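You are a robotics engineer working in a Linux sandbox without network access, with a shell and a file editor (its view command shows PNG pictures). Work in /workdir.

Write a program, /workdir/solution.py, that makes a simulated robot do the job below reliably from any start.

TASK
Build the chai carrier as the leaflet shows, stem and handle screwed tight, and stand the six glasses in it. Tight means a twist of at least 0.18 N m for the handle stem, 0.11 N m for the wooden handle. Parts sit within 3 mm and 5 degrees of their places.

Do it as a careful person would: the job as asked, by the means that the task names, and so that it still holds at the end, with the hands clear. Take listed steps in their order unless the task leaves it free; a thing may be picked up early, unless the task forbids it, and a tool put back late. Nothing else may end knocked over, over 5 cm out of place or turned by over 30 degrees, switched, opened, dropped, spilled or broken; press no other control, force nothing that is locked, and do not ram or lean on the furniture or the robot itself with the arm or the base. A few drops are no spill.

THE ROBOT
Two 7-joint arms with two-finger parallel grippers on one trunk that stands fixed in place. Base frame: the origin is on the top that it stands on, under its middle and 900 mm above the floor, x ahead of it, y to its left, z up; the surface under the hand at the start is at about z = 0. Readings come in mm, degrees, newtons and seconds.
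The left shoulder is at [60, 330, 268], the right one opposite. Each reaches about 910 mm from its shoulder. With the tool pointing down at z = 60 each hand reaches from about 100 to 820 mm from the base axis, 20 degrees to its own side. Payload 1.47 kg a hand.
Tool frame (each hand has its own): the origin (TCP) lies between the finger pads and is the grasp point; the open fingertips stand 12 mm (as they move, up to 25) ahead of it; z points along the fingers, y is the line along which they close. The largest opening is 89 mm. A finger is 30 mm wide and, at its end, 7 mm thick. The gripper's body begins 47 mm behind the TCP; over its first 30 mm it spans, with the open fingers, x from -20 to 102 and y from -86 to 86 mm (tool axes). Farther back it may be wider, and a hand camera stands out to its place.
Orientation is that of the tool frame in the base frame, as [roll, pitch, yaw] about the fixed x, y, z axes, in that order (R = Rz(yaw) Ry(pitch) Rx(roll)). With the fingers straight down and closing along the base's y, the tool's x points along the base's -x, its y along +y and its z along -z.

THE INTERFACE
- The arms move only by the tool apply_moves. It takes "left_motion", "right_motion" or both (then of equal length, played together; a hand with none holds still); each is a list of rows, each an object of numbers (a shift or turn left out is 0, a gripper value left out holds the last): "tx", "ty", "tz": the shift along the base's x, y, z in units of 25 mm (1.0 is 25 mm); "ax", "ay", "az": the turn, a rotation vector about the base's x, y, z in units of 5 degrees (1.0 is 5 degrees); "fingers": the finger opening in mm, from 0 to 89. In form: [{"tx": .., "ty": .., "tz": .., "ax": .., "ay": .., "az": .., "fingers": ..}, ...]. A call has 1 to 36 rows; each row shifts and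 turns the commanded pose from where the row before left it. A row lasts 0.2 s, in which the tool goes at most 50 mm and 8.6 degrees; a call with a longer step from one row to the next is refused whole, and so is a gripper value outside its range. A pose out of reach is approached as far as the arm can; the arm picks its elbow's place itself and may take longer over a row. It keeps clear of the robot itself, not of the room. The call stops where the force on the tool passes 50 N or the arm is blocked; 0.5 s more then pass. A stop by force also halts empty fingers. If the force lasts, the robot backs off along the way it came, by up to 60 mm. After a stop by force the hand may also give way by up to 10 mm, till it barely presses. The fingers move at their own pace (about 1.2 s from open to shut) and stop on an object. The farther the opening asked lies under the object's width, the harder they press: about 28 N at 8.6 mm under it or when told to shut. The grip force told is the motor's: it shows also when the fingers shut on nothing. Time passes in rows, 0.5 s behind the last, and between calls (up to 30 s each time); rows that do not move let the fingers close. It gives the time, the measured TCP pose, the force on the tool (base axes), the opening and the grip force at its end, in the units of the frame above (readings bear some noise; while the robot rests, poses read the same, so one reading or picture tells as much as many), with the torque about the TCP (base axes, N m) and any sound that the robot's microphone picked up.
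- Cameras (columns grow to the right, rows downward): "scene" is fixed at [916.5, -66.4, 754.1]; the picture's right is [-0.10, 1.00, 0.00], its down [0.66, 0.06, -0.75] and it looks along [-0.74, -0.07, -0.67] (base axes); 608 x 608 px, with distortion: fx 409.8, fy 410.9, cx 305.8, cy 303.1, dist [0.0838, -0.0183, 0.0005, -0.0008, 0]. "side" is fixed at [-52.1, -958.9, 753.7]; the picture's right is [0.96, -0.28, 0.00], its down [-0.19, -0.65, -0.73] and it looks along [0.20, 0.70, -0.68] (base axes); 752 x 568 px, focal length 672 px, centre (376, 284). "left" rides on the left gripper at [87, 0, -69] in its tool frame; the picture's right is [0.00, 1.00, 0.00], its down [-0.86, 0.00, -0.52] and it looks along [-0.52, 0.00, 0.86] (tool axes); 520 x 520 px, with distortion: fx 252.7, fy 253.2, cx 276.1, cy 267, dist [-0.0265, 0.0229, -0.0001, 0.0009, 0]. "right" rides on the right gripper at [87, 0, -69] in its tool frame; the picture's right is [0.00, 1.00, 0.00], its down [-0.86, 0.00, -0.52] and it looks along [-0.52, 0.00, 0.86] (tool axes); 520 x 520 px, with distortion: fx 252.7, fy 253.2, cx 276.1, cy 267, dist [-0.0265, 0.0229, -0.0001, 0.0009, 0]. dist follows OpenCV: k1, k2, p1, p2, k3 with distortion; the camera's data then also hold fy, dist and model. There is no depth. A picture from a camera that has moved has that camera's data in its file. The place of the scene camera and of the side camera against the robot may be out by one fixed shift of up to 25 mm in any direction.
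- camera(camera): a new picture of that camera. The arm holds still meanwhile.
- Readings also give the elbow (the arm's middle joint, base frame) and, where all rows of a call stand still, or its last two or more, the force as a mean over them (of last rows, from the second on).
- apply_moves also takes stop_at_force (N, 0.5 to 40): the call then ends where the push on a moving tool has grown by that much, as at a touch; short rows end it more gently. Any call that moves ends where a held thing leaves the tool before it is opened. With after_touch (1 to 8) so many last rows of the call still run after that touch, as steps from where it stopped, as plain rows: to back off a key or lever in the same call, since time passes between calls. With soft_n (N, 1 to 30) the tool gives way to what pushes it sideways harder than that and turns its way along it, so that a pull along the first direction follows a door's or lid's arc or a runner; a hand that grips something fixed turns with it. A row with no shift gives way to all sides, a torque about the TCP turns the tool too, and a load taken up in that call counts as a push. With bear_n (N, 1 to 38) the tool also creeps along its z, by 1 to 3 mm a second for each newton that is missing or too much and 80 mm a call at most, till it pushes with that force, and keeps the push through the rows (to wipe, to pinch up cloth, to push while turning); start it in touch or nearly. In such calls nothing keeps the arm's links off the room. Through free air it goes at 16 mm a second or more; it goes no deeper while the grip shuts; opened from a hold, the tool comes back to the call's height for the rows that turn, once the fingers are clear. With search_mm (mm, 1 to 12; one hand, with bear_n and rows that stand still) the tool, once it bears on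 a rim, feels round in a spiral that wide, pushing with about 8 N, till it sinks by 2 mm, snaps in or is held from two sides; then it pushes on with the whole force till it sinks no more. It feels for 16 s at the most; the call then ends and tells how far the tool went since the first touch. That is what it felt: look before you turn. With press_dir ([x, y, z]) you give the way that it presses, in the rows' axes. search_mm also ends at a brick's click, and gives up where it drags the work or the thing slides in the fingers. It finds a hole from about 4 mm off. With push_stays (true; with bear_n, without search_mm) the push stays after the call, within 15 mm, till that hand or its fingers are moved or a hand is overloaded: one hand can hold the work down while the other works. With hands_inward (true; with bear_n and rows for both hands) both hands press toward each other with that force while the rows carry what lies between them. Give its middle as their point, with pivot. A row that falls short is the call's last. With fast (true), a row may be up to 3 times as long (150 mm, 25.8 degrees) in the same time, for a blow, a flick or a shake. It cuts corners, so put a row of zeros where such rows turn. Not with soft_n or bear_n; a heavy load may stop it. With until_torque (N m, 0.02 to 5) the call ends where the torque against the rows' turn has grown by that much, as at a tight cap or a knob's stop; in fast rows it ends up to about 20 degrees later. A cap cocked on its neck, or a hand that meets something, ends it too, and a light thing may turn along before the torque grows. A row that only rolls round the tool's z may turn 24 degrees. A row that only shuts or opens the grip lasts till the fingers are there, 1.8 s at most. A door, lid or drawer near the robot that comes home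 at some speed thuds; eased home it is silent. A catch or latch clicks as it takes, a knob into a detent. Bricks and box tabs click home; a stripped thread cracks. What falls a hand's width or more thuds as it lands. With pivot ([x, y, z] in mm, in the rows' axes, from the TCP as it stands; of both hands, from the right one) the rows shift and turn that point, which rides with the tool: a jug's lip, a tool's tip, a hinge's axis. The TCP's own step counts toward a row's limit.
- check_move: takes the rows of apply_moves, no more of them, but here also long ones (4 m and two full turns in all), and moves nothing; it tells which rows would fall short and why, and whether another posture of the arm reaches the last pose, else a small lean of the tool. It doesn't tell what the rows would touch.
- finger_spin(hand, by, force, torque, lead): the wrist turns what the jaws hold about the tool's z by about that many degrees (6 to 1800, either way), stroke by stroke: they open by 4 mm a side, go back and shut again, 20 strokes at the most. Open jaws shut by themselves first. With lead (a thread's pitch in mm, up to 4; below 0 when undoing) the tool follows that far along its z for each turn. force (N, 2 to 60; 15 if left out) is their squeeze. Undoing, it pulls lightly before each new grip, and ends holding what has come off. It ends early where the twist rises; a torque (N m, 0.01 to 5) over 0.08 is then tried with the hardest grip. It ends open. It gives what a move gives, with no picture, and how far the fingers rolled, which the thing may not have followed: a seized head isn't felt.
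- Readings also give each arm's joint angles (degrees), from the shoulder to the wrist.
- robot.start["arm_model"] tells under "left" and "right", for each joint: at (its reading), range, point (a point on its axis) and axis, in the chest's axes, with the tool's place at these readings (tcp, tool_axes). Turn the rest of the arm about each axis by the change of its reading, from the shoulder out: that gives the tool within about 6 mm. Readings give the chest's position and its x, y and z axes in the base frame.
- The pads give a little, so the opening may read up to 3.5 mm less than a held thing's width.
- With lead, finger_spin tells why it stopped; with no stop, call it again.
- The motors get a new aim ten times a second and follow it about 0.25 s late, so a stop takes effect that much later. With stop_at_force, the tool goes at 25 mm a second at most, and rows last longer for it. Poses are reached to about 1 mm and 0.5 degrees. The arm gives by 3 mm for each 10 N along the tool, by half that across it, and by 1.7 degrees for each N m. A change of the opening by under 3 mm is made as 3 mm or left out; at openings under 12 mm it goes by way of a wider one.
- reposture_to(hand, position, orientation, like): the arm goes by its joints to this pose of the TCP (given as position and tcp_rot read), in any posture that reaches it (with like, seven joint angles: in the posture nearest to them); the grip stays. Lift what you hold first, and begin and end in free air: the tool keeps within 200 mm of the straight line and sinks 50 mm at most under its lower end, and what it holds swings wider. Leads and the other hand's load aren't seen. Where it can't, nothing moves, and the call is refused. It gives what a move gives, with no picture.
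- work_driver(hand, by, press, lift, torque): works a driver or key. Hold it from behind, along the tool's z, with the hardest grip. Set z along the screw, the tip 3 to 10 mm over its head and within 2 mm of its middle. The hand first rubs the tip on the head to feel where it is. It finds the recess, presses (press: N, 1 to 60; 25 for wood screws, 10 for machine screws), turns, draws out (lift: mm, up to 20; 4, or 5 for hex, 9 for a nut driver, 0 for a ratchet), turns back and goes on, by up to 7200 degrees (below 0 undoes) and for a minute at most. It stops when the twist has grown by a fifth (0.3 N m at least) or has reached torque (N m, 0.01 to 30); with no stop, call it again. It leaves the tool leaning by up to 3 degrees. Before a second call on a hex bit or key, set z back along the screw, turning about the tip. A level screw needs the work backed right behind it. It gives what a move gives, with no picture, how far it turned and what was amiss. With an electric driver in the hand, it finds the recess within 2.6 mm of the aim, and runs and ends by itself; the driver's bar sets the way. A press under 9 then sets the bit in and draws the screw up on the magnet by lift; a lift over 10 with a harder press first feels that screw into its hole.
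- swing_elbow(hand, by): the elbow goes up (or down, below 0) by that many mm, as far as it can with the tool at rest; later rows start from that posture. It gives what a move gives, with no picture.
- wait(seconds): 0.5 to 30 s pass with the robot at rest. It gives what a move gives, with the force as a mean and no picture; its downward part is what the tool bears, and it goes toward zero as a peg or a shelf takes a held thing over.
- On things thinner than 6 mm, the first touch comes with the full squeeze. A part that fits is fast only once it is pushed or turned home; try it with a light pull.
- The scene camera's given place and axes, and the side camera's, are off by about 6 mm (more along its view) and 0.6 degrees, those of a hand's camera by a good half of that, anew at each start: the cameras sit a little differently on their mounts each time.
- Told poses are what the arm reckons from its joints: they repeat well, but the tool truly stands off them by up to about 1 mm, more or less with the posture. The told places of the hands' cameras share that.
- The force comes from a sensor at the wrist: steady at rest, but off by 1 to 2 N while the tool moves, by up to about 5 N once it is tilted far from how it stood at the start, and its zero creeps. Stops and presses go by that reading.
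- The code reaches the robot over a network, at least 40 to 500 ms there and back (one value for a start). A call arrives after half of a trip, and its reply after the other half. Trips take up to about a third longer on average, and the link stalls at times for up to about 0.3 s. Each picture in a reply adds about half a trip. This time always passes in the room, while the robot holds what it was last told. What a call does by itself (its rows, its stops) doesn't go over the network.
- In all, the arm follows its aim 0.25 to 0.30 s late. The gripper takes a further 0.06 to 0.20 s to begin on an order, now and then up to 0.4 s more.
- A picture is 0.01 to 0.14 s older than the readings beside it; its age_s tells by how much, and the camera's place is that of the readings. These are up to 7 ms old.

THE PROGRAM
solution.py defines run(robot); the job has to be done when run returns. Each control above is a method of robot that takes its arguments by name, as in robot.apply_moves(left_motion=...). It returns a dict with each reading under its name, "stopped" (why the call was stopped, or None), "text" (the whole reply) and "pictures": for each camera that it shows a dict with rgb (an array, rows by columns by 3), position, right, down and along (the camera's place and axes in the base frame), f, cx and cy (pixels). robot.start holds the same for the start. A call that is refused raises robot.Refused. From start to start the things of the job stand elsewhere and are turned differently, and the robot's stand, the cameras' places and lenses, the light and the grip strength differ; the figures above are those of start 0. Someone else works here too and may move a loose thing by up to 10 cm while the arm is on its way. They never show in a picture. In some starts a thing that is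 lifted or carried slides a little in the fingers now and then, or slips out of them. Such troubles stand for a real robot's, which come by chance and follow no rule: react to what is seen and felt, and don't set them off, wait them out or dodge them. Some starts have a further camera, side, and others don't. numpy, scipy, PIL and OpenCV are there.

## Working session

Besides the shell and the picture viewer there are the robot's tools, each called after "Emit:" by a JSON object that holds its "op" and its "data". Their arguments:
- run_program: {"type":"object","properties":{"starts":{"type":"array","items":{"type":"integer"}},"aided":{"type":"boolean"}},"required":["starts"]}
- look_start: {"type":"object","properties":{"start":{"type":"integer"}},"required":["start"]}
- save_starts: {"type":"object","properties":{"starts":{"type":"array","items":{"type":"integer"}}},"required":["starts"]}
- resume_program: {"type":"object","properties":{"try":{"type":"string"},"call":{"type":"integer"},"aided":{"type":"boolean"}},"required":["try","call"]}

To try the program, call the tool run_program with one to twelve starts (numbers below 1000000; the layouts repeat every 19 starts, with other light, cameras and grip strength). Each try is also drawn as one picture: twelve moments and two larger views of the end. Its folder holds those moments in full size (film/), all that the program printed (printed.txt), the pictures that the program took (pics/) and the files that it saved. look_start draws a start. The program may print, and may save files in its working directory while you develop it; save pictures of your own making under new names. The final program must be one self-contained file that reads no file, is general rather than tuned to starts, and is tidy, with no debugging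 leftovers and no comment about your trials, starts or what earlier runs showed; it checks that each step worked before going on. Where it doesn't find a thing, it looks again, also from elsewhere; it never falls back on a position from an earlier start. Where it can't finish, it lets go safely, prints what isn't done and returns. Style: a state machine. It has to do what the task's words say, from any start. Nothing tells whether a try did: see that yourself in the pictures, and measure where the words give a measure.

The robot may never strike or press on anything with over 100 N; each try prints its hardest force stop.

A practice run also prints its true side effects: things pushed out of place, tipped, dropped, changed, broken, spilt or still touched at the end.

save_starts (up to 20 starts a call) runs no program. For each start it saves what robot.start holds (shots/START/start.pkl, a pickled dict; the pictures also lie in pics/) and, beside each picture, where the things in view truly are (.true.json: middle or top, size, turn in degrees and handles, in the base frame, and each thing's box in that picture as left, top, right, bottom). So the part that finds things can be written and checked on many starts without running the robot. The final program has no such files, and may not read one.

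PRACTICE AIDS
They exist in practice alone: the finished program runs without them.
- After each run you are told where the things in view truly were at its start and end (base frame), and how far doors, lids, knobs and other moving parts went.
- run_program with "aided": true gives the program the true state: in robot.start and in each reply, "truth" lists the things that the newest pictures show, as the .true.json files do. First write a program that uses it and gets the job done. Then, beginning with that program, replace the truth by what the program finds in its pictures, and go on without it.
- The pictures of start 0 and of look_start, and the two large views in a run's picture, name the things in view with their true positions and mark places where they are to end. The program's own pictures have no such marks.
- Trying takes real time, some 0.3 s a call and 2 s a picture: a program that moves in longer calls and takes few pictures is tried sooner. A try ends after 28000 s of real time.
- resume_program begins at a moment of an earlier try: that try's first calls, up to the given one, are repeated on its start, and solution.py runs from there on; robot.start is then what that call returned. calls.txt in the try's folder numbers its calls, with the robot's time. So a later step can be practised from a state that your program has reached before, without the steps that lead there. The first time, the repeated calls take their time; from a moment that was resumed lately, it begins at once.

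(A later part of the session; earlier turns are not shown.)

```bash
cd /workdir; cat src/d_arm.py src/e_view.py
```

```text
# ---------------------------------------------------------------- moving an arm

Station = namedtuple('Station', 'cost pose hover posture')
Station.__doc__ = 'A tool pose that is reached straight down from a hover pose, held in this posture.'


class Arm(Chain):
    PARK = np.array([-88., -30, 0, 125, 0, 85, 0])
    TRAVEL_GAPS = 25, 10, 4  # kept between stations, in the order of clearance()

    def __init__(self, robot, name, readings, world):
        super().__init__(robot.start['arm_model'][name], np.array(robot.start['chest position']))
        self.robot, self.name, self.readings, self.world = robot, name, readings, world
        self.aim = self.pose  # the commanded pose, which is steadier than the measured one
        self.load = self.grip = None
        self.hold = np.eye(4)  # the load's pose in the tool frame
        self.mount = np.eye(4)  # how the camera sits against its told place
        self.other = None
        self.barred = []  # postures that the hand did not get to or down from
        self.random = np.random.default_rng(0)
        self.trunk = [Thing('mast', shift())]
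        self.trunk += [Thing('column', shift(self.shoulder[0], side * self.shoulder[1])) for side in (-1, 1)]

    def read(self, name):
        return np.array(self.readings[f'{self.name}_{name}'], float)

    @property
    def pose(self):
        pose = shift(*self.read('position'))
        pose[:3, :3] = Rotation.from_euler('xyz', self.read('tcp_rot'), degrees=True).as_matrix()
        return pose

    @property
    def posture(self):
        return self.read('joint angles')

    @property
    def opening(self):
        return float(self.read('gripper_width'))

    @property
    def torque(self):
        return self.read('torque')

    @property
    def force(self):
        return self.read('wrist_force')

    @property
    def push(self):
        """The upward force on the tool."""
        return self.force[2]

    def holds(self):
        """Whether the fingers are still on the load."""
        return abs(self.opening - self.grip.width) < 5

    # Planning

    def bulk(self, opening, load=None, hold=None):
        """The balls of the hand and of what it holds."""
        balls = hand_balls(opening)
        if load is None:
            return balls
        return np.r_[balls, np.c_[apply(hold, load.points), np.zeros(len(load.points))]]

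    def clearance(self, postures, bulk, ignore, partner=PARK):
        """For each posture the gaps to the things and the table, to the far clutter, and to the robot itself.

        The last is what is left over after the distances that the robot insists on. Partner is the other arm's posture.
        """
        own, moving = self.balls(postures), self.links >= 4
        centres = np.concatenate([own[:, moving], apply(self.poses(postures), bulk[:, :3])], 1)
        radii = np.r_[self.radii[moving], bulk[:, 3]]
        room = np.minimum(self.world.room(centres, radii, ignore), (centres[..., 2] - radii).min(1))
        body = [(part.distance(centres) - radii - (38 if part.kind == 'column' else 14) * (radii > 0)).min(1) - 1
                for part in self.trunk]
        inner, fore, outer = self.links <= 1, (self.links == 3) | (self.links == 4), self.links >= 2
        keep = np.r_[np.where(self.links[moving] == 4, 36, 20), np.full(len(bulk), 20)]
        body.append(ball_gap(centres, radii + keep, own[:, inner], self.radii[inner]))
        hand = np.r_[np.zeros(moving.sum(), bool), bulk[:, 2] > -145]
        body.append(ball_gap(centres[:, hand], radii[hand] + 14, own[:, fore], self.radii[fore]))
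        other, other_hand = self.other, hand_balls(self.other.opening)
        others = np.concatenate([other.balls(partner[None]), apply(other.poses(partner[None]), other_hand[:, :3])], 1)
        body.append(ball_gap(np.concatenate([centres, own[:, outer]], 1), np.r_[radii, self.radii[outer]] + 48,
                             others, np.r_[other.radii, other_hand[:, 3]]))
        return np.c_[room, self.world.margin(centres, radii), np.min(body, 0)]

    def berth(self, thing):
        """The shift that takes a thing well off the arms' columns before it is lifted past them."""
        ways = np.concatenate([apply(thing.pose, thing.points) - column.place for column in self.trunk[1:]])[:, :2]
        way = ways[norm(ways).argmin()]
        return shift(*way * max(0, 92 / norm(way) - 1))

    def stations(self, poses, costs, bulk, ignore, height):
        """The stations for those poses that can be reached from the hover height, cheapest first."""
        poses, shares = np.array(poses), np.array([0, .06, .15, .27, .4, .6, .8, 1])
        lines, beyond = np.repeat(poses[:, None], len(shares), 1), self.world.beyond(poses)
        lines[..., 2, 3] += np.outer(np.maximum(np.where(beyond, World.OVER_ALL, height) - poses[:, 2, 3], 0), shares)
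        hand, leeway = bulk[bulk[:, 3] > 0], self.world.leeway
        centres, radii = apply(lines, hand[:, :3]), 1.15 * hand[:, 3]
        room = self.world.room(centres, radii, ignore).min(1)
        margin = self.world.margin(centres, radii).min(1) + beyond
        costs = costs + 120 / (2 + np.maximum(room, 0)) + .5 * np.maximum(0, 20 - margin) + 2 * np.maximum(0, -margin)
        index = np.flatnonzero((room > 1) & (margin > -leeway) & ((centres[:, 0, :, 2] - radii).min(1) > .5))
        if not len(index):
            return []
        seeds = self.seeds(poses[index])
        index = np.repeat(index, seeds.shape[1])
        postures, extra = seeds.reshape(-1, 7), np.zeros(len(index))
        for level in (0, 2, 4, 5, 6, 7):
            before = postures
            postures, good = self.solve(lines[index, level], before, 6 if level else 30)
            if level:
                good &= abs(postures - before).max(1) < 30
            index, postures, extra = index[good], postures[good], extra[good]
            if not len(index):
                return []
            _, margin, body = self.clearance(postures, bulk, ignore).T
            wrist = self.world.room(self.balls(postures), self.radii, ignore)
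            extra = np.maximum(extra, self.strain(postures) + np.maximum(0, 12 - body) + 8 * np.maximum(0, -body))
            good = (body > -12) & (wrist > 10) & (margin + beyond[index] > -leeway)
            index, postures, extra = index[good], postures[good], extra[good]
            if not len(index):
                return []
        total = costs[index] + extra + .01 * abs(postures - self.posture).sum(1)
        for posture in self.barred:
            total += 150 * (abs(postures - posture).max(1) < 12)
        best = {}
        for row in np.argsort(total):
            best.setdefault(index[row], Station(total[row], poses[index[row]], lines[index[row], -1], postures[row]))
        return list(best.values())

    def route(self, goal, detour):
        """Postures that lead to the goal by straight, clear joint moves."""
        bulk, ignore = self.bulk(self.opening, self.load, self.hold), [self.load]
        ends = np.array([self.posture, goal])
        least = np.minimum(self.TRAVEL_GAPS, self.clearance(ends, bulk, ignore, self.other.posture).min(0) - 2)

        def clear(postures):
            return (self.clearance(postures, bulk, ignore, self.other.posture) > least).all(1)

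        tucked = np.array([(swing, *shape, roll) for swing in np.linspace(*ends[:, 0], 3) for roll in ends[:, 6]
                           for shape in ((-30, 0, 125, 0, 85), (-60, 0, 150, 0, 90), (-10, 0, 100, 0, 90))])
        mix = self.random.dirichlet((.6, .6, .5), 200)
        mix = mix[:, :2] @ ends + mix[:, 2:] * self.random.choice(tucked, 200)
        mix += self.random.normal(size=mix.shape) * self.random.random((200, 1)) * (25, 15, 15, 20, 25, 25, 50)
        mix = np.clip(mix, self.low + 8, self.high - 8)
        tucked, mix = tucked[clear(tucked)], mix[clear(mix)]
        nodes = np.r_[ends, tucked, mix]
        spans = norm((nodes[:, None] - nodes) * (1, 1, 1, 1, .6, .6, .25))
        lengths = spans + 15 + 50 * (np.arange(len(nodes)) >= len(nodes) - len(mix))
        lengths[:2, :2] *= not detour
        passed = set()
        for _ in range(400):
            lead = dijkstra(lengths, indices=1, return_predecessors=True)[1]
            path = [0]
            while lead[path[-1]] >= 0:
                path.append(lead[path[-1]])
            if len(path) == 1:
                break
            for a, b in zip(path, path[1:]):
                if (a, b) not in passed and not all(clear(np.linspace(nodes[a], nodes[b], count)).all()
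                                                    for count in (9, 8 + int(spans[a, b] / 2))):
                    lengths[a, b] = lengths[b, a] = 0
                    break
                passed.add((a, b))
            else:
                return nodes[path]
        raise Refusal(f'no free way for the {self.name} arm')

    def roll_room(self, sense):
        """How far the tool can roll from here: clockwise from above, or against it for a negative sense."""
        posture, bulk = self.posture[None], self.bulk(44)
        for angle in range(0, 360, 15):
            after, good = self.solve((self.aim @ turn(z=sense * (angle + 15)))[None], posture, 4)
            room, _, body = self.clearance(after, bulk, self.world.carrier())[0]
            if not good[0] or abs(after - posture).max() > 30 or room < 10 or body < -4:
                return angle
            posture = after
        return 360

    # Acting

    def call(self, control, **arguments):
        """Calls a control of the robot; returns why it stopped early, if it did."""
        try:
            reply = getattr(self.robot, control)(**arguments)
        except self.robot.Refused as refusal:
            raise Refusal(f'{control} was refused: {refusal}')
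        self.readings.update(reply)
        return reply['stopped']

    def park(self):
        if abs(self.PARK - self.posture).max() > 10:
            self.travel(self.PARK)

    def travel(self, goal, pose=None):
        """Goes through free air to a posture, by another way if the robot refuses one."""
        for refusals in range(5):
            path = self.route(goal, detour=refusals > 0)
            steps = np.concatenate([np.linspace(a, b, 2 + int(abs(b - a)[:7 if self.load else 6].max() / 70))[1:]
                                    for a, b in zip(path, path[1:])])
            poses = self.poses(steps)
            if pose is not None:
                poses[-1] = pose
            try:
                for posture, aim in zip(steps, poses):
                    self.reposture(posture, aim)
                return
            except Refusal:
                continue
        raise Refusal(f'the robot refuses every way for the {self.name} arm')

    def reposture(self, posture, pose):
        stopped = self.call('reposture_to', hand=self.name, position=pose[:3, 3].tolist(),
                            orientation=roll_pitch_yaw(pose).tolist(), like=posture.tolist())
        self.aim = self.pose if stopped else pose
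        if stopped:
            raise Trouble(stopped)

    def rows(self, steps, pace, twist):
        """Rows through the steps, which are poses or finger openings, at so many mm and degrees a row."""
        rows, last = [], self.aim
        for step in steps:
            if np.isscalar(step):
                rows.append({'fingers': float(step)})
                continue
            spin = Rotation.from_matrix(step[:3, :3] @ last[:3, :3].T).as_rotvec(degrees=True)
            way = (step - last)[:3, 3]
            count = 1 + int(max(norm(way) / pace, norm(spin) / twist) - .01)
            values = np.r_[way / 25, spin / 5] / count
            rows += [dict(zip(('tx', 'ty', 'tz', 'ax', 'ay', 'az'), values.tolist()))] * count
            last = step
        return rows, last

    def reaches(self, pose):
        reply = self.robot.check_move(**{f'{self.name}_motion': self.rows([pose], 30, 8)[0]})
        return 'fall short' not in reply['text']

    def glide(self, *steps, pace=30, twist=8, **options):
        """Moves the tool along straight lines; returns why it stopped early, if it did."""
        rows, goal = self.rows(steps, pace, twist)
        if self.world.beyond(goal):
            options = options or {'stop_at_force': 5}
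        for first in range(0, len(rows), 36):
            stopped = self.call('apply_moves', **{f'{self.name}_motion': rows[first:first + 36]}, **options)
            if stopped:
                break
        astray = norm((self.pose - goal)[:3, 3]) > 6
        self.aim = self.pose if stopped or astray else goal
        return stopped or ('the arm fell short' if astray else None)

    def move(self, *steps, **options):
        stopped = self.glide(*steps, **options)
        if stopped:
            raise Trouble(stopped)

    def rise(self, height, **options):
        """Goes straight up to at least this height, and out from among the other things."""
        height = World.OVER_ALL if self.world.beyond(self.aim) else height
        if height > self.aim[2, 3]:
            self.move(shift(z=height - self.aim[2, 3]) @ self.aim, **options)


def rolled(pose, angle, lead=0.):
    """Poses that roll a tool clockwise from above, sinking by the lead for each full turn."""
    return [pose @ turn(z=part) @ shift(z=lead * part / 360) for part in np.linspace(0, angle, 4)[1:]]


def ball_gap(centres, radii, others, other_radii):
    squares = (centres ** 2).sum(-1)[:, :, None] + (others ** 2).sum(-1)[:, None] - 2 * centres @ others.swapaxes(1, 2)
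    return (np.sqrt(np.maximum(squares, 0)) - radii[:, None] - other_radii).min((1, 2))


# ---------------------------------------------------------------- pictures

Sighting = namedtuple('Sighting', 'pose score seen')
Sighting.__doc__ = "A fitted pose, the contrast along the thing's outline there (0 to 1), and the share of it in view."


def best_of(sightings):
    return max(sightings, key=lambda sighting: sighting.score)


def ramp(values, none, full):
    return np.clip((values - none) / (full - none), 0, 1)


def materials(rgb):
    """How much each pixel looks like each material, judged by its hue against that of the table."""
    smooth = gaussian_filter(rgb.astype(float), (.7, .7, 0))
    red, green, blue = np.moveaxis(np.log(smooth + 4), -1, 0)
    warmth, tint = red - blue, green - (red + blue) / 2
    lit = (smooth.mean(2) > 50) & (smooth.max(2) < 235)
    lit[int(.8 * len(lit)):] = False
    table = lit & (abs(warmth - .2) < .35)
    for _ in range(3):
        white = np.median(warmth[table]), np.median(tint[table])
        table = lit & (abs(warmth - white[0]) < .15)
    warmth, tint = warmth - white[0], tint - white[1]
    brass = ramp(tint, .11, .24) * ramp(warmth, .25, .5)
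    tint = tint - .14 * warmth
    return {'brass': brass,
            'teak': ramp(tint, -.025, -.1) * ramp(warmth, -.05, .1),
            'pine': ramp(warmth, .12, .48) * ramp(tint, -.09, -.04),
            'veil': 8 * (green - red) * (1 - brass),
            'glass': ramp(tint, -.01, .06) * ramp(tint, .17, .12) * (1 - brass) * ramp(smooth.mean(2), 15, 30)}


def pick_out(image, pixels):
    return map_coordinates(image, (pixels[..., 1], pixels[..., 0]), order=1)


def paint(mask, polygon, value):
    cv2.fillPoly(mask, [np.round(polygon).astype(np.int32)], int(value))


class View:
    """A picture from a hand's camera, with the parts of it that the hand and its load leave open."""

    def __init__(self, picture, arm):
        self.arm, self.evidence = arm, materials(picture['rgb'])
        self.colours = gaussian_filter(np.moveaxis(picture['rgb'], -1, 0).astype(float), (0, .6, .6))
        self.told = shift(*picture['position'])
        self.told[:3, :3] = Rotation.from_matrix(np.c_[picture['right'], picture['down'], picture['along']]).as_matrix()
        self.focus = np.array([picture['f'], picture.get('fy', picture['f'])])
        self.centre = np.array([picture['cx'], picture['cy']])
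        self.lens = picture.get('dist', np.zeros(5))
        self.past_hand = np.zeros(picture['rgb'].shape[:2], np.uint8)
        self.past_hand[4:int(.83 * len(self.past_hand)), 4:-4] = 1
        for finger in np.split(hand_balls(arm.opening)[11:], 2):
            skin = finger[:, None, :3] + (finger[:, None, 3:] + 2) * np.r_[np.eye(3), -np.eye(3)]
            pixels = self.project(apply(arm.pose, skin.reshape(-1, 3)))
            paint(self.past_hand, cv2.convexHull(pixels.astype(np.float32)), 0)
        past_load = self.past([Thing(arm.load.kind, arm.pose @ arm.hold)] if arm.load else [])
        self.open = cv2.erode(self.past_hand & past_load, np.ones((9, 9), np.uint8))

    @property
    def pose(self):
        return self.told @ self.arm.mount

    def project(self, points):
        local = apply(inverse(self.pose), points)
        flat = np.clip(local[..., :2] / np.maximum(local[..., 2:], 5), -3, 3)
        k1, k2, p1, p2, k3 = self.lens
        square = np.minimum((flat ** 2).sum(-1, keepdims=True), 2.5)
        bent = flat * (1 + square * (k1 + square * (k2 + square * k3)) + 2 * flat @ [[p2], [p1]]) + square * (p2, p1)
        return bent * self.focus + self.centre

    def contours(self, thing):
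        """The closed outlines of a thing from here, in its own frame: (points, material, whether it is a hole)."""
        eye = apply(inverse(thing.pose), self.pose[None, :3, 3])[0]
        if thing.kind in PLATES:
            return plate_contours(thing, eye)
        contours = []
        for piece in thing.pieces:
            points = rims(piece)
            if thing.kind != 'pillar' or piece.heights[0] > 0 or not thing.upright or thing.place[2] > 10:
                pixels = self.project(apply(thing.pose, points))
                order = cv2.convexHull(pixels.astype(np.float32), returnPoints=False).ravel()
                order = np.r_[order, order[0]]
                way = np.r_[0, np.cumsum(norm(np.diff(pixels[order], axis=0)))]
                marks = np.linspace(0, way[-1], int(np.clip(way[-1] / 2, 12, 100)), endpoint=False)
                outline = np.transpose([np.interp(marks, way, axis) for axis in points[order].T])
                contours.append((outline, piece.material, False))
        return contours

    def past(self, things):
        """The part of the picture that the things don't cover."""
        mask = np.ones_like(self.past_hand)
        for thing in things:
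            for points, _, hollow in self.contours(thing):
                paint(mask, self.project(apply(thing.pose, points)), hollow)
        return mask

    def without(self, things):
        view = copy(self)
        view.open = self.open & cv2.erode(self.past(things), np.ones((5, 5), np.uint8))
        return view

    def edges(self, thing, reach, held=False):
        """Along the open part of the outline: points, pixels, outward normals, evidence profiles; and its share."""
        steps = np.arange(-reach - 3, reach + 3.1, .5)
        contours = self.contours(thing)
        outlines = [self.project(apply(thing.pose, points)) for points, _, _ in contours]
        parts, total = [], 0
        for (points, material, hollow), pixels in zip(contours, outlines):
            normals = outward(pixels) * (-1 if hollow else 1)
            keep = np.ones(len(points), bool)
            if thing.kind not in PLATES:
                for other in outlines:
                    if other is not pixels:
                        keep &= ((pixels[:, None] - other) * outward(other)).sum(-1).max(1) > .5
            total += keep.sum()
            keep &= pick_out(self.past_hand if held else self.open, pixels) > 0
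            profiles = pick_out(self.evidence[material], (pixels[:, None] + steps[:, None] * normals[:, None])[keep])
            parts.append((points[keep], pixels[keep], normals[keep], profiles))
        points, pixels, normals, profiles = (np.concatenate(column) for column in zip(*parts))
        return points, pixels, normals, profiles, len(points) / max(total, 1)

    def shows(self, thing):
        """The share of a thing's outline that is in view."""
        return self.edges(thing, 0)[4]

    def sharpen(self, pixels, normals):
        """Moves points that lie near an edge onto the steepest change of colour."""
        steps = np.arange(-2.25, 2.3, .5)
        profiles = np.array([pick_out(plane, pixels[:, None] + steps[:, None] * normals[:, None])
                             for plane in self.colours])
        change = (profiles[..., -2:] - profiles[..., :2]).sum(-1, keepdims=True)
        slopes = (np.diff(profiles) * change).sum(0)
        weights = np.maximum(slopes - .5 * slopes.max(1, keepdims=True), 1e-9)
        return pixels + (weights @ (steps[1:] - .25) / weights.sum(1))[:, None] * normals


def outward(pixels):
    """The outward normals of a closed outline."""
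    along = np.roll(pixels, -1, 0) - np.roll(pixels, 1, 0)
    normals = along[:, ::-1] * (1, -1) / np.maximum(norm(along), 1e-6)[:, None]
    return normals * np.sign((normals * (pixels - pixels.mean(0))).sum())


def plate_contours(plate, eye):
    """The edge of a plate, its pads or holes, and on the deck the pillars' tips."""
    (low, high), _, material, length, width = plate.pieces[0]

    def wall(points, normals, low=low, high=high):
        """A wall that faces the eye ends at its foot, any other at its top."""
        return points * (1, 1, 0) + UP * np.where(((eye - points) * normals).sum(1, keepdims=True) < 0, high, low)

    sides = []
    for normal, half, span in zip(circle(4), (length, width) * 2, (width, length) * 2):
        marks = np.linspace(6 - span, span - 6, span // 3)[:, None]
        sides.append(wall(half * normal + marks * np.cross(UP, normal), normal))
    contours, ring = [(np.concatenate(sides), material, False)], circle(36)
    contours += [(pad + 24 * ring if plate.kind == 'base' else wall(pad + 27 * ring, -ring), material, True)
                 for pad in plate.pads]
    if plate.kind == 'deck':
        contours += [(wall(corner + 4 * ring[::2], ring[::2], high, high + 4), 'brass', False) for corner in CORNERS]
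    return contours


def steepest(profiles, reach):
    """Where each profile falls most, and by how much."""
    places = np.arange(-reach, reach + .1, .5)
    sums = np.cumsum(np.pad(profiles, ((0, 0), (1, 0))), 1)
    count = len(places)
    falls = (sums[:, 6:6 + count] - sums[:, :count] - sums[:, 13:] + sums[:, 7:7 + count]) / 6
    best = (falls - .1 * abs(places) / (reach + 1)).argmax(1)
    peak = falls[np.arange(len(best)), best]
    weights = np.maximum(falls - .6 * peak[:, None], 1e-9) * (abs(places - places[best, None]) < 2.5)
    return (weights * places).sum(1) / weights.sum(1), peak


def fit(thing, views, reaches=(6, 3, 2), spread=(20, 20, 0, 0, 0, 20), frame=None, mount=False):
    """Moves a pose of the thing till its outline meets the edges in the views.

    The reaches say how many pixels away an edge is sought, round by round. The spread gives the expected shifts and
    turns, about the thing's middle or, for a held thing, the tool's frame. With mount, the camera's seat on the hand
    is fitted as well.
    """
    held, arm = frame is not None, views[0].arm
    frame = frame if held else shift(*thing.middle)
    spread = np.r_[spread, mount * np.array([4, 4, 4, .6, .6, .6])]
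    free, own, trial = spread > 0, inverse(frame) @ thing.pose, Thing(thing.kind, thing.pose, thing.pads)

    def misses(shares):
        values = np.zeros(12)
        values[free] = shares * spread[free]
        trial.pose = frame @ shift(*values[:3]) @ turn(*values[3:6]) @ own
        if mount:
            arm.mount = shift(*values[6:9]) @ turn(*values[9:])
        return np.concatenate([((view.project(apply(trial.pose, points)) - marks) * normals).sum(1)
                               for view, points, marks, normals in targets] + [[]])

    shares = np.zeros(free.sum())
    for reach in reaches:
        targets, weights = [], []
        for view in views:
            points, pixels, normals, profiles, _ = view.edges(trial, reach, held)
            offsets, falls = steepest(profiles, reach)
            marks = pixels + offsets[:, None] * normals
            targets.append((view, points, view.sharpen(marks, normals) if reach < 3 else marks, normals))
            weights.append(ramp(falls, .12, .6))
        weights = np.concatenate(weights)
        for _ in range(3):
            now = misses(shares)
            gain = np.transpose([(misses(shares + 1e-3 * step) - now) / 1e-3 for step in np.eye(len(shares))])
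            trust = weights / (1 + (now / (.4 * reach)) ** 2)
            shares -= np.linalg.solve((gain.T * trust) @ gain + np.eye(len(shares)), gain.T @ (trust * now) + shares)
        misses(shares)
    profiles, shown = zip(*[view.edges(trial, 0, held)[3:] for view in views])
    falls = steepest(np.concatenate(profiles), 0)[1]
    return Sighting(trial.pose, falls.sum() / max(len(falls), 15), max(shown))
```

```bash
cd /workdir; cat src/f_plan.py src/g_eyes.py
```

```text
# ---------------------------------------------------------------- choosing grips and places

# For each kind: height of the grip on its axis, width there, opening to come with, TCP height to carry at.
Handling = namedtuple('Handling', 'height width opening hover')
HANDLING = {
    'base': Handling(70, 8, 30, 200),
    'rack': Handling(14, 42, 60, 170),
    'pillar': Handling(49, 14, 28, 180),
    'stem': Handling(72, 24, 42, 200),
    'handle': Handling(31, 24, 44, 230),
    'glass': Handling(77, 58, 69, 235),
}
Grip = namedtuple('Grip', 'cost pose width opening')
Grip.__doc__ = "The tool's pose in the frame of the thing that it holds."
Plan = namedtuple('Plan', 'cost arm grip picks targets places')
LEANS = 0, 15, -15, 30, -30, 45
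# Further grips on a toppled thing: height on its axis, width there, play of the fingers, leans, cost.
FLANKS = {'pillar': [(30, 14, 8, (90, 120), 30), (21, 14, 8, (90, 120), 35)],
          'stem': [(31, 17, 14, (90, 75, 105, 60, 120), 0), (18, 17, 10, (90, 120), 35)],
          'glass': [(42, 52, 8, (90, 75, 115), 30), (14, 46, 8, (90, 115, 135), 35)],
          'handle': [(18.5, 80, 9, (30, 150), 0), (23.5, 80, 9, (60, 90), 5), (9, 80, 9, (120,), 50)]}


def grips(thing, leans):
    """The ways to hold the thing as it stands or lies now, cheapest first."""
    height, width, opening, _ = HANDLING[thing.kind]
    if thing.kind == 'rack':  # it is held by the web between two of its holes
        back = max(height, fingertip(width) + 2 - thing.place[2]) - 3
        return [Grip(12 * (x != 0) + 3 * abs(lean), shift(x, 0, 3) @ tool(0, lean) @ shift(z=-back), width, opening)
                for lean in ((0, 10, -10, 20, -20) if thing.place[2] > 10 else (0,)) for x in (0, -78, 78)]
    bar = thing.kind == 'handle'  # it is held across its bar while it stands, else from end to end
    if thing.upright:
        return [Grip(abs(lean), shift(z=height) @ tool(90 * bar, lean), width, opening) for lean in leans]
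    # A thing that lies is taken aslant near its top to be stood up, or anyhow to be laid down elsewhere.
    choices = [(height - (16 if thing.kind == 'pillar' else 4), width, 14, lean, .5 * max(0, abs(lean) - 45))
               for lean in (-45, -30, -60, 60, 75, -75, 90, -90, 110, -110, -125) if not bar]
    choices += [(height, width, play, side * lean, cost + abs(lean - leans[0]) / 2)
                for height, width, play, leans, cost in FLANKS[thing.kind] for lean in leans for side in (-1, 1)]
    found = []
    for height, width, play, lean, cost in choices:
        sin, cos = np.sin(np.radians(abs(lean))), np.cos(np.radians(lean))
        back = max(0, fingertip(width) + (15.5 * abs(cos) + 2.5 - LYING[thing.kind][0]) / sin)
        found.append(Grip(cost, shift(z=height - 14 * cos) @ tool(0, lean) @ shift(z=-back), width, width + play))
    return sorted(found, key=lambda grip: grip.cost)


class Planner:
    def __init__(self, world, arms):
        self.world, self.arms, self.random = world, arms, np.random.default_rng(0)

    def stations(self, arm, thing, grip, poses, costs=0):
        """Stations for the tool poses, with the thing in this grip."""
        beneath = {'rack': self.world.all('rest'), 'handle': self.world.built('stem')}.get(thing.kind, [])
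        bulk = arm.bulk(grip.opening, thing, inverse(grip.pose))
        return arm.stations(poses, costs, bulk, [thing] + beneath, HANDLING[thing.kind].hover) if poses else []

    def picks(self, arm, thing, grip):
        poses = [pose @ grip.pose for pose in thing.likenesses(thing.pose)]
        return self.stations(arm, thing, grip, [pose for pose in poses if pose[2, 2] < -.4])

    def places(self, arm, thing, grip, targets):
        """Stations that put the thing, held so, at one of the (cost, pose) targets."""
        return self.stations(arm, thing, grip, [pose @ grip.pose for _, pose in targets],
                             np.array([cost for cost, _ in targets]))

    def plan(self, thing, targets, leans=LEANS):
        """The cheapest arm and grip that take the thing from where it is to a target, if any does."""
        best = None
        for grip in grips(thing, leans):
            if best and best.cost < grip.cost + 30:
                break
            for arm in self.arms:
                picks = self.picks(arm, thing, grip)
                places = picks and self.places(arm, thing, grip, targets)
                cost = places and grip.cost + picks[0].cost + places[0].cost + 24 / len(places)
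                if places and (not best or cost < best.cost):
                    best = Plan(cost, arm, grip, picks, targets, places)
        return best

    def hindrance(self, thing, planning, *arguments):
        """The loose thing that most keeps a way of planning from a plan, and the zones to take it out of."""
        things = self.world.things
        movable = [other for other in self.world.loose('glass', 'stem') if other is not thing]
        self.world.things = [other for other in things if other not in movable]
        plan = movable and planning(thing, *arguments)
        self.world.things = things
        if not plan:
            return None
        poses, balls = np.array([plan.picks[0].pose, plan.places[0].pose]), hand_balls(plan.grip.opening)
        worst = min(movable, key=lambda other: (other.distance(apply(poses, balls[:, :3])) - balls[:, 3]).min())
        return worst, [Thing('zone', shift(*pose[:2, 3])) for pose in poses]

    def spots(self, thing, avoid=(), count=8):
        """Free (cost, place) spots on the table, well apart, the handiest for both arms first."""
        x, y = np.meshgrid(np.arange(110, self.world.edge - 30, 15), np.arange(-450, 451, 15))
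        grid = np.c_[x.ravel(), y.ravel(), np.full(x.size, 12.)]
        others = [other for other in self.world.things if other is not thing] + self.arms[0].trunk + list(avoid)
        gaps = np.min([other.distance(grid + other.place[2] * UP) for other in others], 0)
        gaps -= {'glass': 29, 'stem': 25}.get(thing.kind, 40)
        costs = 800 / np.clip(gaps, 1, 70) + 30 * (norm(grid - thing.place) < 60) + 3 * self.random.random(len(grid))
        for arm in self.arms:
            reach = norm((grid - arm.shoulder)[:, :2])
            costs += .5 * np.maximum(0, 240 - reach) + .15 * np.maximum(0, reach - 540)
        found = []
        for index in np.argsort(costs):
            if gaps[index] > 20 and len(found) < count and all(norm(grid[index] - place) > 60 for _, place in found):
                found.append((costs[index], grid[index] * (1, 1, 0)))
        return found

    def standing_spots(self, thing, avoid=()):
        return [(cost, shift(*place) @ turn(z=angle))
                for cost, place in self.spots(thing, avoid) for angle in range(0, 360, 30)]

    def lying_spots(self, thing, avoid=()):
        return [(cost, lying(thing.kind, place, direction))
                for cost, place in self.spots(thing, avoid) for direction in range(0, 360, 30)]

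    def relay(self, thing, avoid):
        """A plan to move a thing elsewhere: upright if one grip does that, else lying so that the next one does."""
        plan = thing.kind != 'pillar' and self.plan(thing, self.standing_spots(thing, avoid))
        if thing.upright or plan and plan.cost < 85:
            return plan
        grip = grips(thing, ())[0]
        laid = [(cost, pose @ turn(z=180)) for cost, pose in self.lying_spots(thing, avoid)]
        laid = [(station.cost, pose) for arm in self.arms for station in self.places(arm, thing, grip, laid)[:15]
                for pose in thing.likenesses(station.pose @ inverse(grip.pose))]
        return self.plan(thing, laid) or plan

    def roll(self, thing):
        """The arm and stations that put closed fingertips on a toppled thing, and its way into the open."""
        bar = thing.kind == 'handle'

        def crowding(way):
            points = apply(thing.pose, thing.points) + (48 if bar else 25) * way
            gaps = [other.distance(points) for other in self.world.things if other is not thing]
            gaps += [part.distance(points) - 40 for part in self.arms[0].trunk] + [self.world.edge + 10 - points[:, 0]]
            return np.exp(-np.array(gaps) / 25).sum() * self.random.uniform(1, 1.3)

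        way = min(circle(12) if bar else np.outer((1, -1), thing.pose[:3, 1]), key=crowding)
        plumb = thing.middle + np.outer(range(40), UP)
        top = plumb[thing.distance(plumb) < 0][-1]
        hands = [(lean + abs(skew) / 2, turn(*lean * np.cross(UP, way)) @ tool(heading(way) + flip + skew))
                 for lean in (0, 20, 35) for flip in (0, 180) for skew in (0, -25, 25)]
        costs, poses = zip(*[(cost + 2 * lead, shift(*top + lead * way) @ hand @ shift(z=-fingertip(0)))
                             for lead in (-11, -4, 3, 9) for cost, hand in hands])
        plans = [(arm, arm.stations(poses, np.array(costs), arm.bulk(0), [thing], 180)) for arm in self.arms]
        plans = sorted((plan for plan in plans if plan[1]), key=lambda plan: plan[1][0].cost)
        if not plans:
            raise Trouble(f'no finger reaches the {thing.kind}')
        return *plans[0], way

    def site(self):
        """Where the base should stand for the build, and the loose things that are in its way there."""
        base, right = self.world.one('base'), self.arms[0]
        steps = np.arange(-240, 241, 12)
        moves = np.array(np.meshgrid(steps, steps, np.arange(-90, 91, 10))).reshape(3, -1).T

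        def poses(moves):
            stack = np.tile(base.pose, (len(moves), 1, 1))
            stack[:, :3, :3] = Rotation.from_euler('z', moves[:, 2:], degrees=True).as_matrix() @ base.pose[:3, :3]
            stack[:, :2, 3] += moves[:, :2]
            return stack

        stack = poses(moves)
        corners, centres = apply(stack, CORNERS)[..., :2], stack[:, :2, 3]
        seats = np.concatenate([corners, apply(stack, PADS)[..., :2]], 1)
        nearest = np.repeat((130, 208, 145), (4, 2, 4))  # to a shoulder: the corners, the middle pads, the outer pads
        spare = np.min([norm(seats - arm.shoulder[:2]) - nearest for arm in self.arms], (0, 2))
        good = (spare > 0) & (norm(corners - right.shoulder[:2]).max(1) < 600)
        good &= (norm(corners).min(1) > 105) & (norm(centres) > 190) & (centres[:, 0] < self.world.edge - 85)
        good &= (corners[..., 0].min(1) > 40) & (corners[..., 0].max(1) < self.world.edge)
        costs = norm(moves * (1, 1, 2)) + (60 + 3 * np.maximum(0, 15 - spare)) * moves.any(1)
        moves, costs = moves[good], costs[good]
        loose = self.world.loose('glass', 'stem')
        fixed = self.world.loose('rack', 'rest', 'board') + right.trunk
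        blocked = np.zeros((len(loose + fixed), len(moves)), bool)
        for row, thing in enumerate(loose + fixed):
            points = apply(thing.pose, thing.points)
            points = np.c_[points[:, :2], np.full(len(points), 8.)][points[:, 2] < 40]
            margin = min(12, base.distance(points).min() - .5)
            for share in (.2, .4, .6, .8, 1):
                local = abs(apply(inverse(poses(moves * share)), points))
                blocked[row] |= box_distance(local[..., 0] - 130, local[..., 1] - 84).min(1) < margin
        costs = costs + 150 * blocked[:len(loose)].sum(0) + 1e6 * blocked[len(loose):].any(0)
        if not len(costs) or costs.min() > 1e6:
            return base.pose, []
        best = costs.argmin()
        return poses(moves[best:best + 1])[0], [thing for thing, hit in zip(loose, blocked[:, best]) if hit]


# ---------------------------------------------------------------- finding the things

CELL = 4
COUNTS = {'base': 1, 'rack': 1, 'handle': 1, 'stem': 1, 'pillar': 4, 'glass': 6}
# The least contrast along its outline for a sighting of a thing, and for a part that is looked for in its seat.
CONTRAST = {'base': .35, 'rack': .3, 'deck': .3, 'handle': .25, 'stem': .35, 'pillar': .33, 'glass': .2}
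SEATED_CONTRAST = {'pillar': .16, 'rack': .16, 'stem': .16, 'handle': .16, 'brim': .1}


def cells(x_low, x_high, y_low, y_high):
    x, y = np.meshgrid(np.arange(x_low, x_high, CELL), np.arange(y_low, y_high, CELL), indexing='ij')
    return np.stack([x, y, 0 * x], -1).astype(float)


def stances(kind):
    """The ways a thing may rest: its pose at the origin, heights to look at, turns to try, whether on any ground."""
    if kind in PLATES:
        top = SHAPES[kind][0].heights[1]
        return [(shift(z=foot), [foot + top], range(0, 180, 5), not foot)
                for foot in ((20, 0) if kind == 'rack' else (0,))]
    on_side = lying(kind, (0, 0), 0), [LYING[kind][0]], range(0, 180 if kind == 'pillar' else 360, 15), True
    if kind == 'handle':
        level = (shift(z=BOARD), BOARD + 26, False), (shift(), 26, True), (shift(z=32) @ turn(y=180), 12, True)
        return [(pose, [height], range(0, 180, 15), anywhere) for pose, height, anywhere in level] + [on_side]
    if kind == 'pillar':  # in a hole, or on top of the board or the base
        return [(shift(z=foot), [foot + 22, foot + 44], [0], False) for foot in (BOARD - 10, BOARD)] + [on_side]
    return [(shift(), {'stem': [12, 40, 68], 'glass': [20, 50, 78]}[kind], [0], False), on_side]


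def template(thing, height):
    """Weights that add up the evidence inside a thing's section and take off that round it."""
    half = CELL * (42 if thing.kind in PLATES else 16)
    grid = cells(-half, half + 1, -half, half + 1) + (height - .1) * UP
    distance = thing.distance(grid)
    inside, around = distance < 0, (distance > 3) & (distance < 13)
    if thing.kind in PLATES:
        rounds = norm((grid[:, :, None] - apply(thing.pose, PADS))[..., :2]).min(-1)
        inside, around = inside & (rounds > 28), around | (rounds < 22)
    return inside / inside.sum() - around / around.sum()


def candidates(kind, views, ground, count):
    """The likeliest poses of a kind of thing on a grid of places, well apart."""
    def section(height):
        evidence = seen = 0
        for view in views:
            pixels = view.project(grid + height * UP)
            weight = pick_out(view.open, pixels) / norm(grid - view.pose[:3, 3]) ** 4
            evidence += weight * pick_out(view.evidence[SHAPES[kind][0].material], pixels)
            seen += weight
        return evidence / np.maximum(seen, 1e-20)

    for stance, heights, turns, anywhere in stances(kind):
        grid = ground * (1, 1, anywhere)
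        sections = [section(height) for height in heights]
        poses = [turn(z=angle) @ stance for angle in turns]
        scores = np.array([np.mean([cv2.filter2D(picture, -1, template(Thing(kind, pose), height))
                                    for picture, height in zip(sections, heights)], 0) for pose in poses])
        for _ in range(count):
            index, *cell = np.unravel_index(scores.argmax(), scores.shape)
            if scores.max() < .15:
                break
            yield shift(*grid[tuple(cell)]) @ poses[index]
            if turns[-1] > 180:
                yield shift(*grid[tuple(cell)]) @ turn(z=180) @ poses[index]
            scores[:, norm(grid - grid[tuple(cell)]) < (24 if kind == 'pillar' else 44)] = 0


def collides(thing, others):
    """Whether a thing would be where another already is."""
    core = apply(thing.pose, np.linspace(.15, .85, 5)[:, None] * thing.points[:, 2].max() * UP)
    if thing.upright and thing.kind != 'pillar':
        core = np.r_[core, core * (1, 1, 0) + 8 * UP]
    return any(other.distance(core).min() < (18 if thing.kind == 'glass' else 4) for other in others)


class Eyes:
    def __init__(self, robot, world, arms):
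        self.robot, self.world, self.arms = robot, world, arms
        self.calibrated = set()

    def look(self, arm):
        return View(self.robot.camera(camera=arm.name)['pictures'][arm.name], arm)

    def find(self, kind, views, count, known, grid=cells(-100, 560, -800, 640)):
        """Up to so many things of a kind that the views show, besides the known ones."""
        sightings = []
        for pose in candidates(kind, views, self.world.ground(grid, kind), count + 2):
            thing = Thing(kind, pose)
            near = sorted(views, key=lambda view: -view.shows(thing) / norm(view.pose[:3, 3] - thing.place))[:6]
            if not collides(thing, known):
                sightings.append(fit(thing, near, (8, 4, 2, 2) if kind in PLATES else (5, 3, 2)))
            for trial in self.propped(thing) if len(views) > 1 else []:
                pose, score, seen = fit(trial, near, (5, 3, 2))
                sightings.append(Sighting(pose, score - .04, seen))
        found = {}
        for pose, score, seen in sorted(sightings, key=lambda sighting: -sighting.score):
            thing = Thing(kind, pose)
            if score > CONTRAST[kind] and not collides(thing, [*known, *found]):
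                found[thing] = seen
        return [thing for thing, seen in found.items() if seen > .6][:count]

    def propped(self, thing):
        """The thing with one end on the table and the other raised, if it lies near the edge of something flat."""
        across, middle = np.cross(UP, thing.pose[:3, 1 if thing.kind == 'handle' else 2]), thing.middle
        if abs(thing.pose[2, 2]) < .5 and any(abs(flat.distance(middle)) < 35 for flat in self.world.flats()):
            for tilt in 18, -18, 26, -26, 34, -34:
                pose = shift(*middle) @ turn(*tilt * across) @ shift(*-middle) @ thing.pose
                yield Thing(thing.kind, shift(z=-apply(pose, thing.points)[:, 2].min()) @ pose)

    def follow(self, views, thing, tolerance=12):
        """The pose of a thing that should be about where it was, or None if the views don't show it there."""
        pose, score, seen = best_of(fit(thing, views, reaches) for reaches in ((3, 2, 2), (7, 4, 2, 2)))
        near = norm(Thing(thing.kind, pose).middle - thing.middle) < tolerance
        glossy = thing.kind in ('base', 'pillar', 'stem')
        return pose if near and score > CONTRAST[thing.kind] * (.7 if glossy else 1) and seen > .12 else None

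    def calibrate(self, arm, views):
        """Finds how a hand's camera sits on its mount, from views of the base all round."""
        base = self.world.one('base')
        pose, score, _ = fit(base, [view for view in views if view.arm is arm], (14, 8, 4, 2, 2), mount=True)
        if score < .55:
            arm.mount = np.eye(4)
            raise Trouble(f'the {arm.name} camera does not show the base clearly')
        self.calibrated.add(arm)
        self.world.move(base, pose)

    def find_carrier(self, views):
        """Finds the base, and with it what is built in."""
        world = self.world
        if not world.all('base'):
            world.things += self.find('base', views, 1, [])
        elif not self.follow_carrier(views):
            base = world.one('base')
            for top in self.find(world.top().kind, views, 1, []):
                world.move(base, top.pose @ turn(z=180 * (top.pose[:, 0] @ base.pose[:, 0] < 0)))

    def follow_carrier(self, views):
        pose = self.follow(views, self.world.top(), 20) if views else None
        if pose is not None:
            self.world.move(self.world.one('base'), pose)
        return pose is not None

    def check_carrier(self, views):
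        """Makes sure that the carrier is where it was, unless the views show too little of it."""
        if any(view.shows(self.world.top()) > .15 for view in views) and not self.follow_carrier(views):
            raise Trouble('the carrier is not where it was')

    def find_built(self, views):
        """Takes note of parts that have come to rest in the seats now due."""
        world, kind = self.world, self.world.due()
        base = world.one('base')
        for seat in world.open_seats(kind) if kind else []:
            for angle in range(0, 180, 12 if kind == 'handle' else 180):
                trial = Thing(kind, base.pose @ shift(z=5 * (kind in TWISTS)) @ seat @ turn(z=angle))
                if self.offset(views, trial) is not None:
                    trial.seat = inverse(base.pose) @ trial.pose
                    world.things.append(trial)
                    break

    def lying_contrast(self, views, place):
        """How well a pillar shows lying over a place, where it could pass for one that stands."""
        found = self.find('pillar', views, 1, [], cells(place[0] - 48, place[0] + 48, place[1] - 48, place[1] + 48))
        return sum(fit(pillar, views, ()).score for pillar in found if not pillar.upright and pillar.distance(place) < 8)

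    def offset(self, views, part):
        """How far a part shows off its pose on the carrier, or None if the views don't show it there."""
        part = Thing('brim', part.pose) if part.kind == 'glass' else part
        views = [view for view in views if view.shows(part) > .5]
        if not views:
            return None
        if part.kind == 'rack':
            pose, score, _ = fit(part, views, spread=(3, 3, 8, 3, 3, 1))
        else:
            pose, score, _ = fit(part, views, (3, 2, 2), (2, 2, 0, 0, 0, 4 * (part.kind == 'handle')))
        if part.kind == 'pillar' and self.lying_contrast(views, part.place + 17 * UP) > 2.1 * score:
            return None
        offsets = apply(pose - part.pose, part.points)
        return offsets.mean(0) if score > SEATED_CONTRAST[part.kind] and norm(offsets).max() < 4.5 else None

    def find_parts(self, views):
        """Finds all loose parts anew; returns whether none is missing."""
        world = self.world
        self.find_built(views)
        stands = world.all('rest') + world.all('board')
        known = world.carrier() + self.arms[0].trunk
        for kind in list(COUNTS)[1:]:
            missing = COUNTS[kind] - sum(thing.kind == kind for thing in known)
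            brass = [thing for thing in known if thing.kind in ('stem', 'pillar')]
            known += self.find(kind, [view.without(brass) for view in views], missing, known) if missing else []
        parts = [thing for thing in known if thing.kind in COUNTS]
        if not stands:
            stands += [Thing('rest', thing.pose @ shift(z=-20)) for thing in parts if thing.kind == 'rack']
            stands += [Thing('board', shift(*thing.place[:2]) @ turn(z=90)) for thing in parts
                       if thing.kind in ('pillar', 'handle')]
            world.edge = max(thing.middle[0] for thing in parts) + 25
        world.things = parts + stands
        return len(parts) == sum(COUNTS.values())

    def newcomers(self, view, place):
        """Takes note of glasses that now stand near a place; returns whether there are any."""
        grid = cells(place[0] - 160, place[0] + 160, place[1] - 160, place[1] + 160)
        found = self.find('glass', [view], 2, self.world.things + self.arms[0].trunk, grid)
        found = [glass for glass in found if glass.upright and glass.place[0] < self.world.edge + 20
                 and fit(glass, [view], (2,)).score > .3]
        self.world.things += found
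        return bool(found)

    def inspect(self, arm):
        """Looks whether the rack has tipped or slid in the fingers, and takes note of it."""
        view, held = self.look(arm), arm.pose @ arm.hold
        slips = np.eye(4), turn(y=12), turn(y=-12), shift(z=12), shift(z=-12)
        pose, score, _ = best_of(fit(Thing('rack', arm.pose @ slip @ arm.hold), [view], (12, 6, 2, 2),
                                     (5, 2, 5, 1, 8, 2), arm.pose) for slip in slips)
        if score > .25 and norm(apply(pose - held, arm.load.points)).mean() > 3.5:
            arm.hold = inverse(arm.pose) @ pose
```

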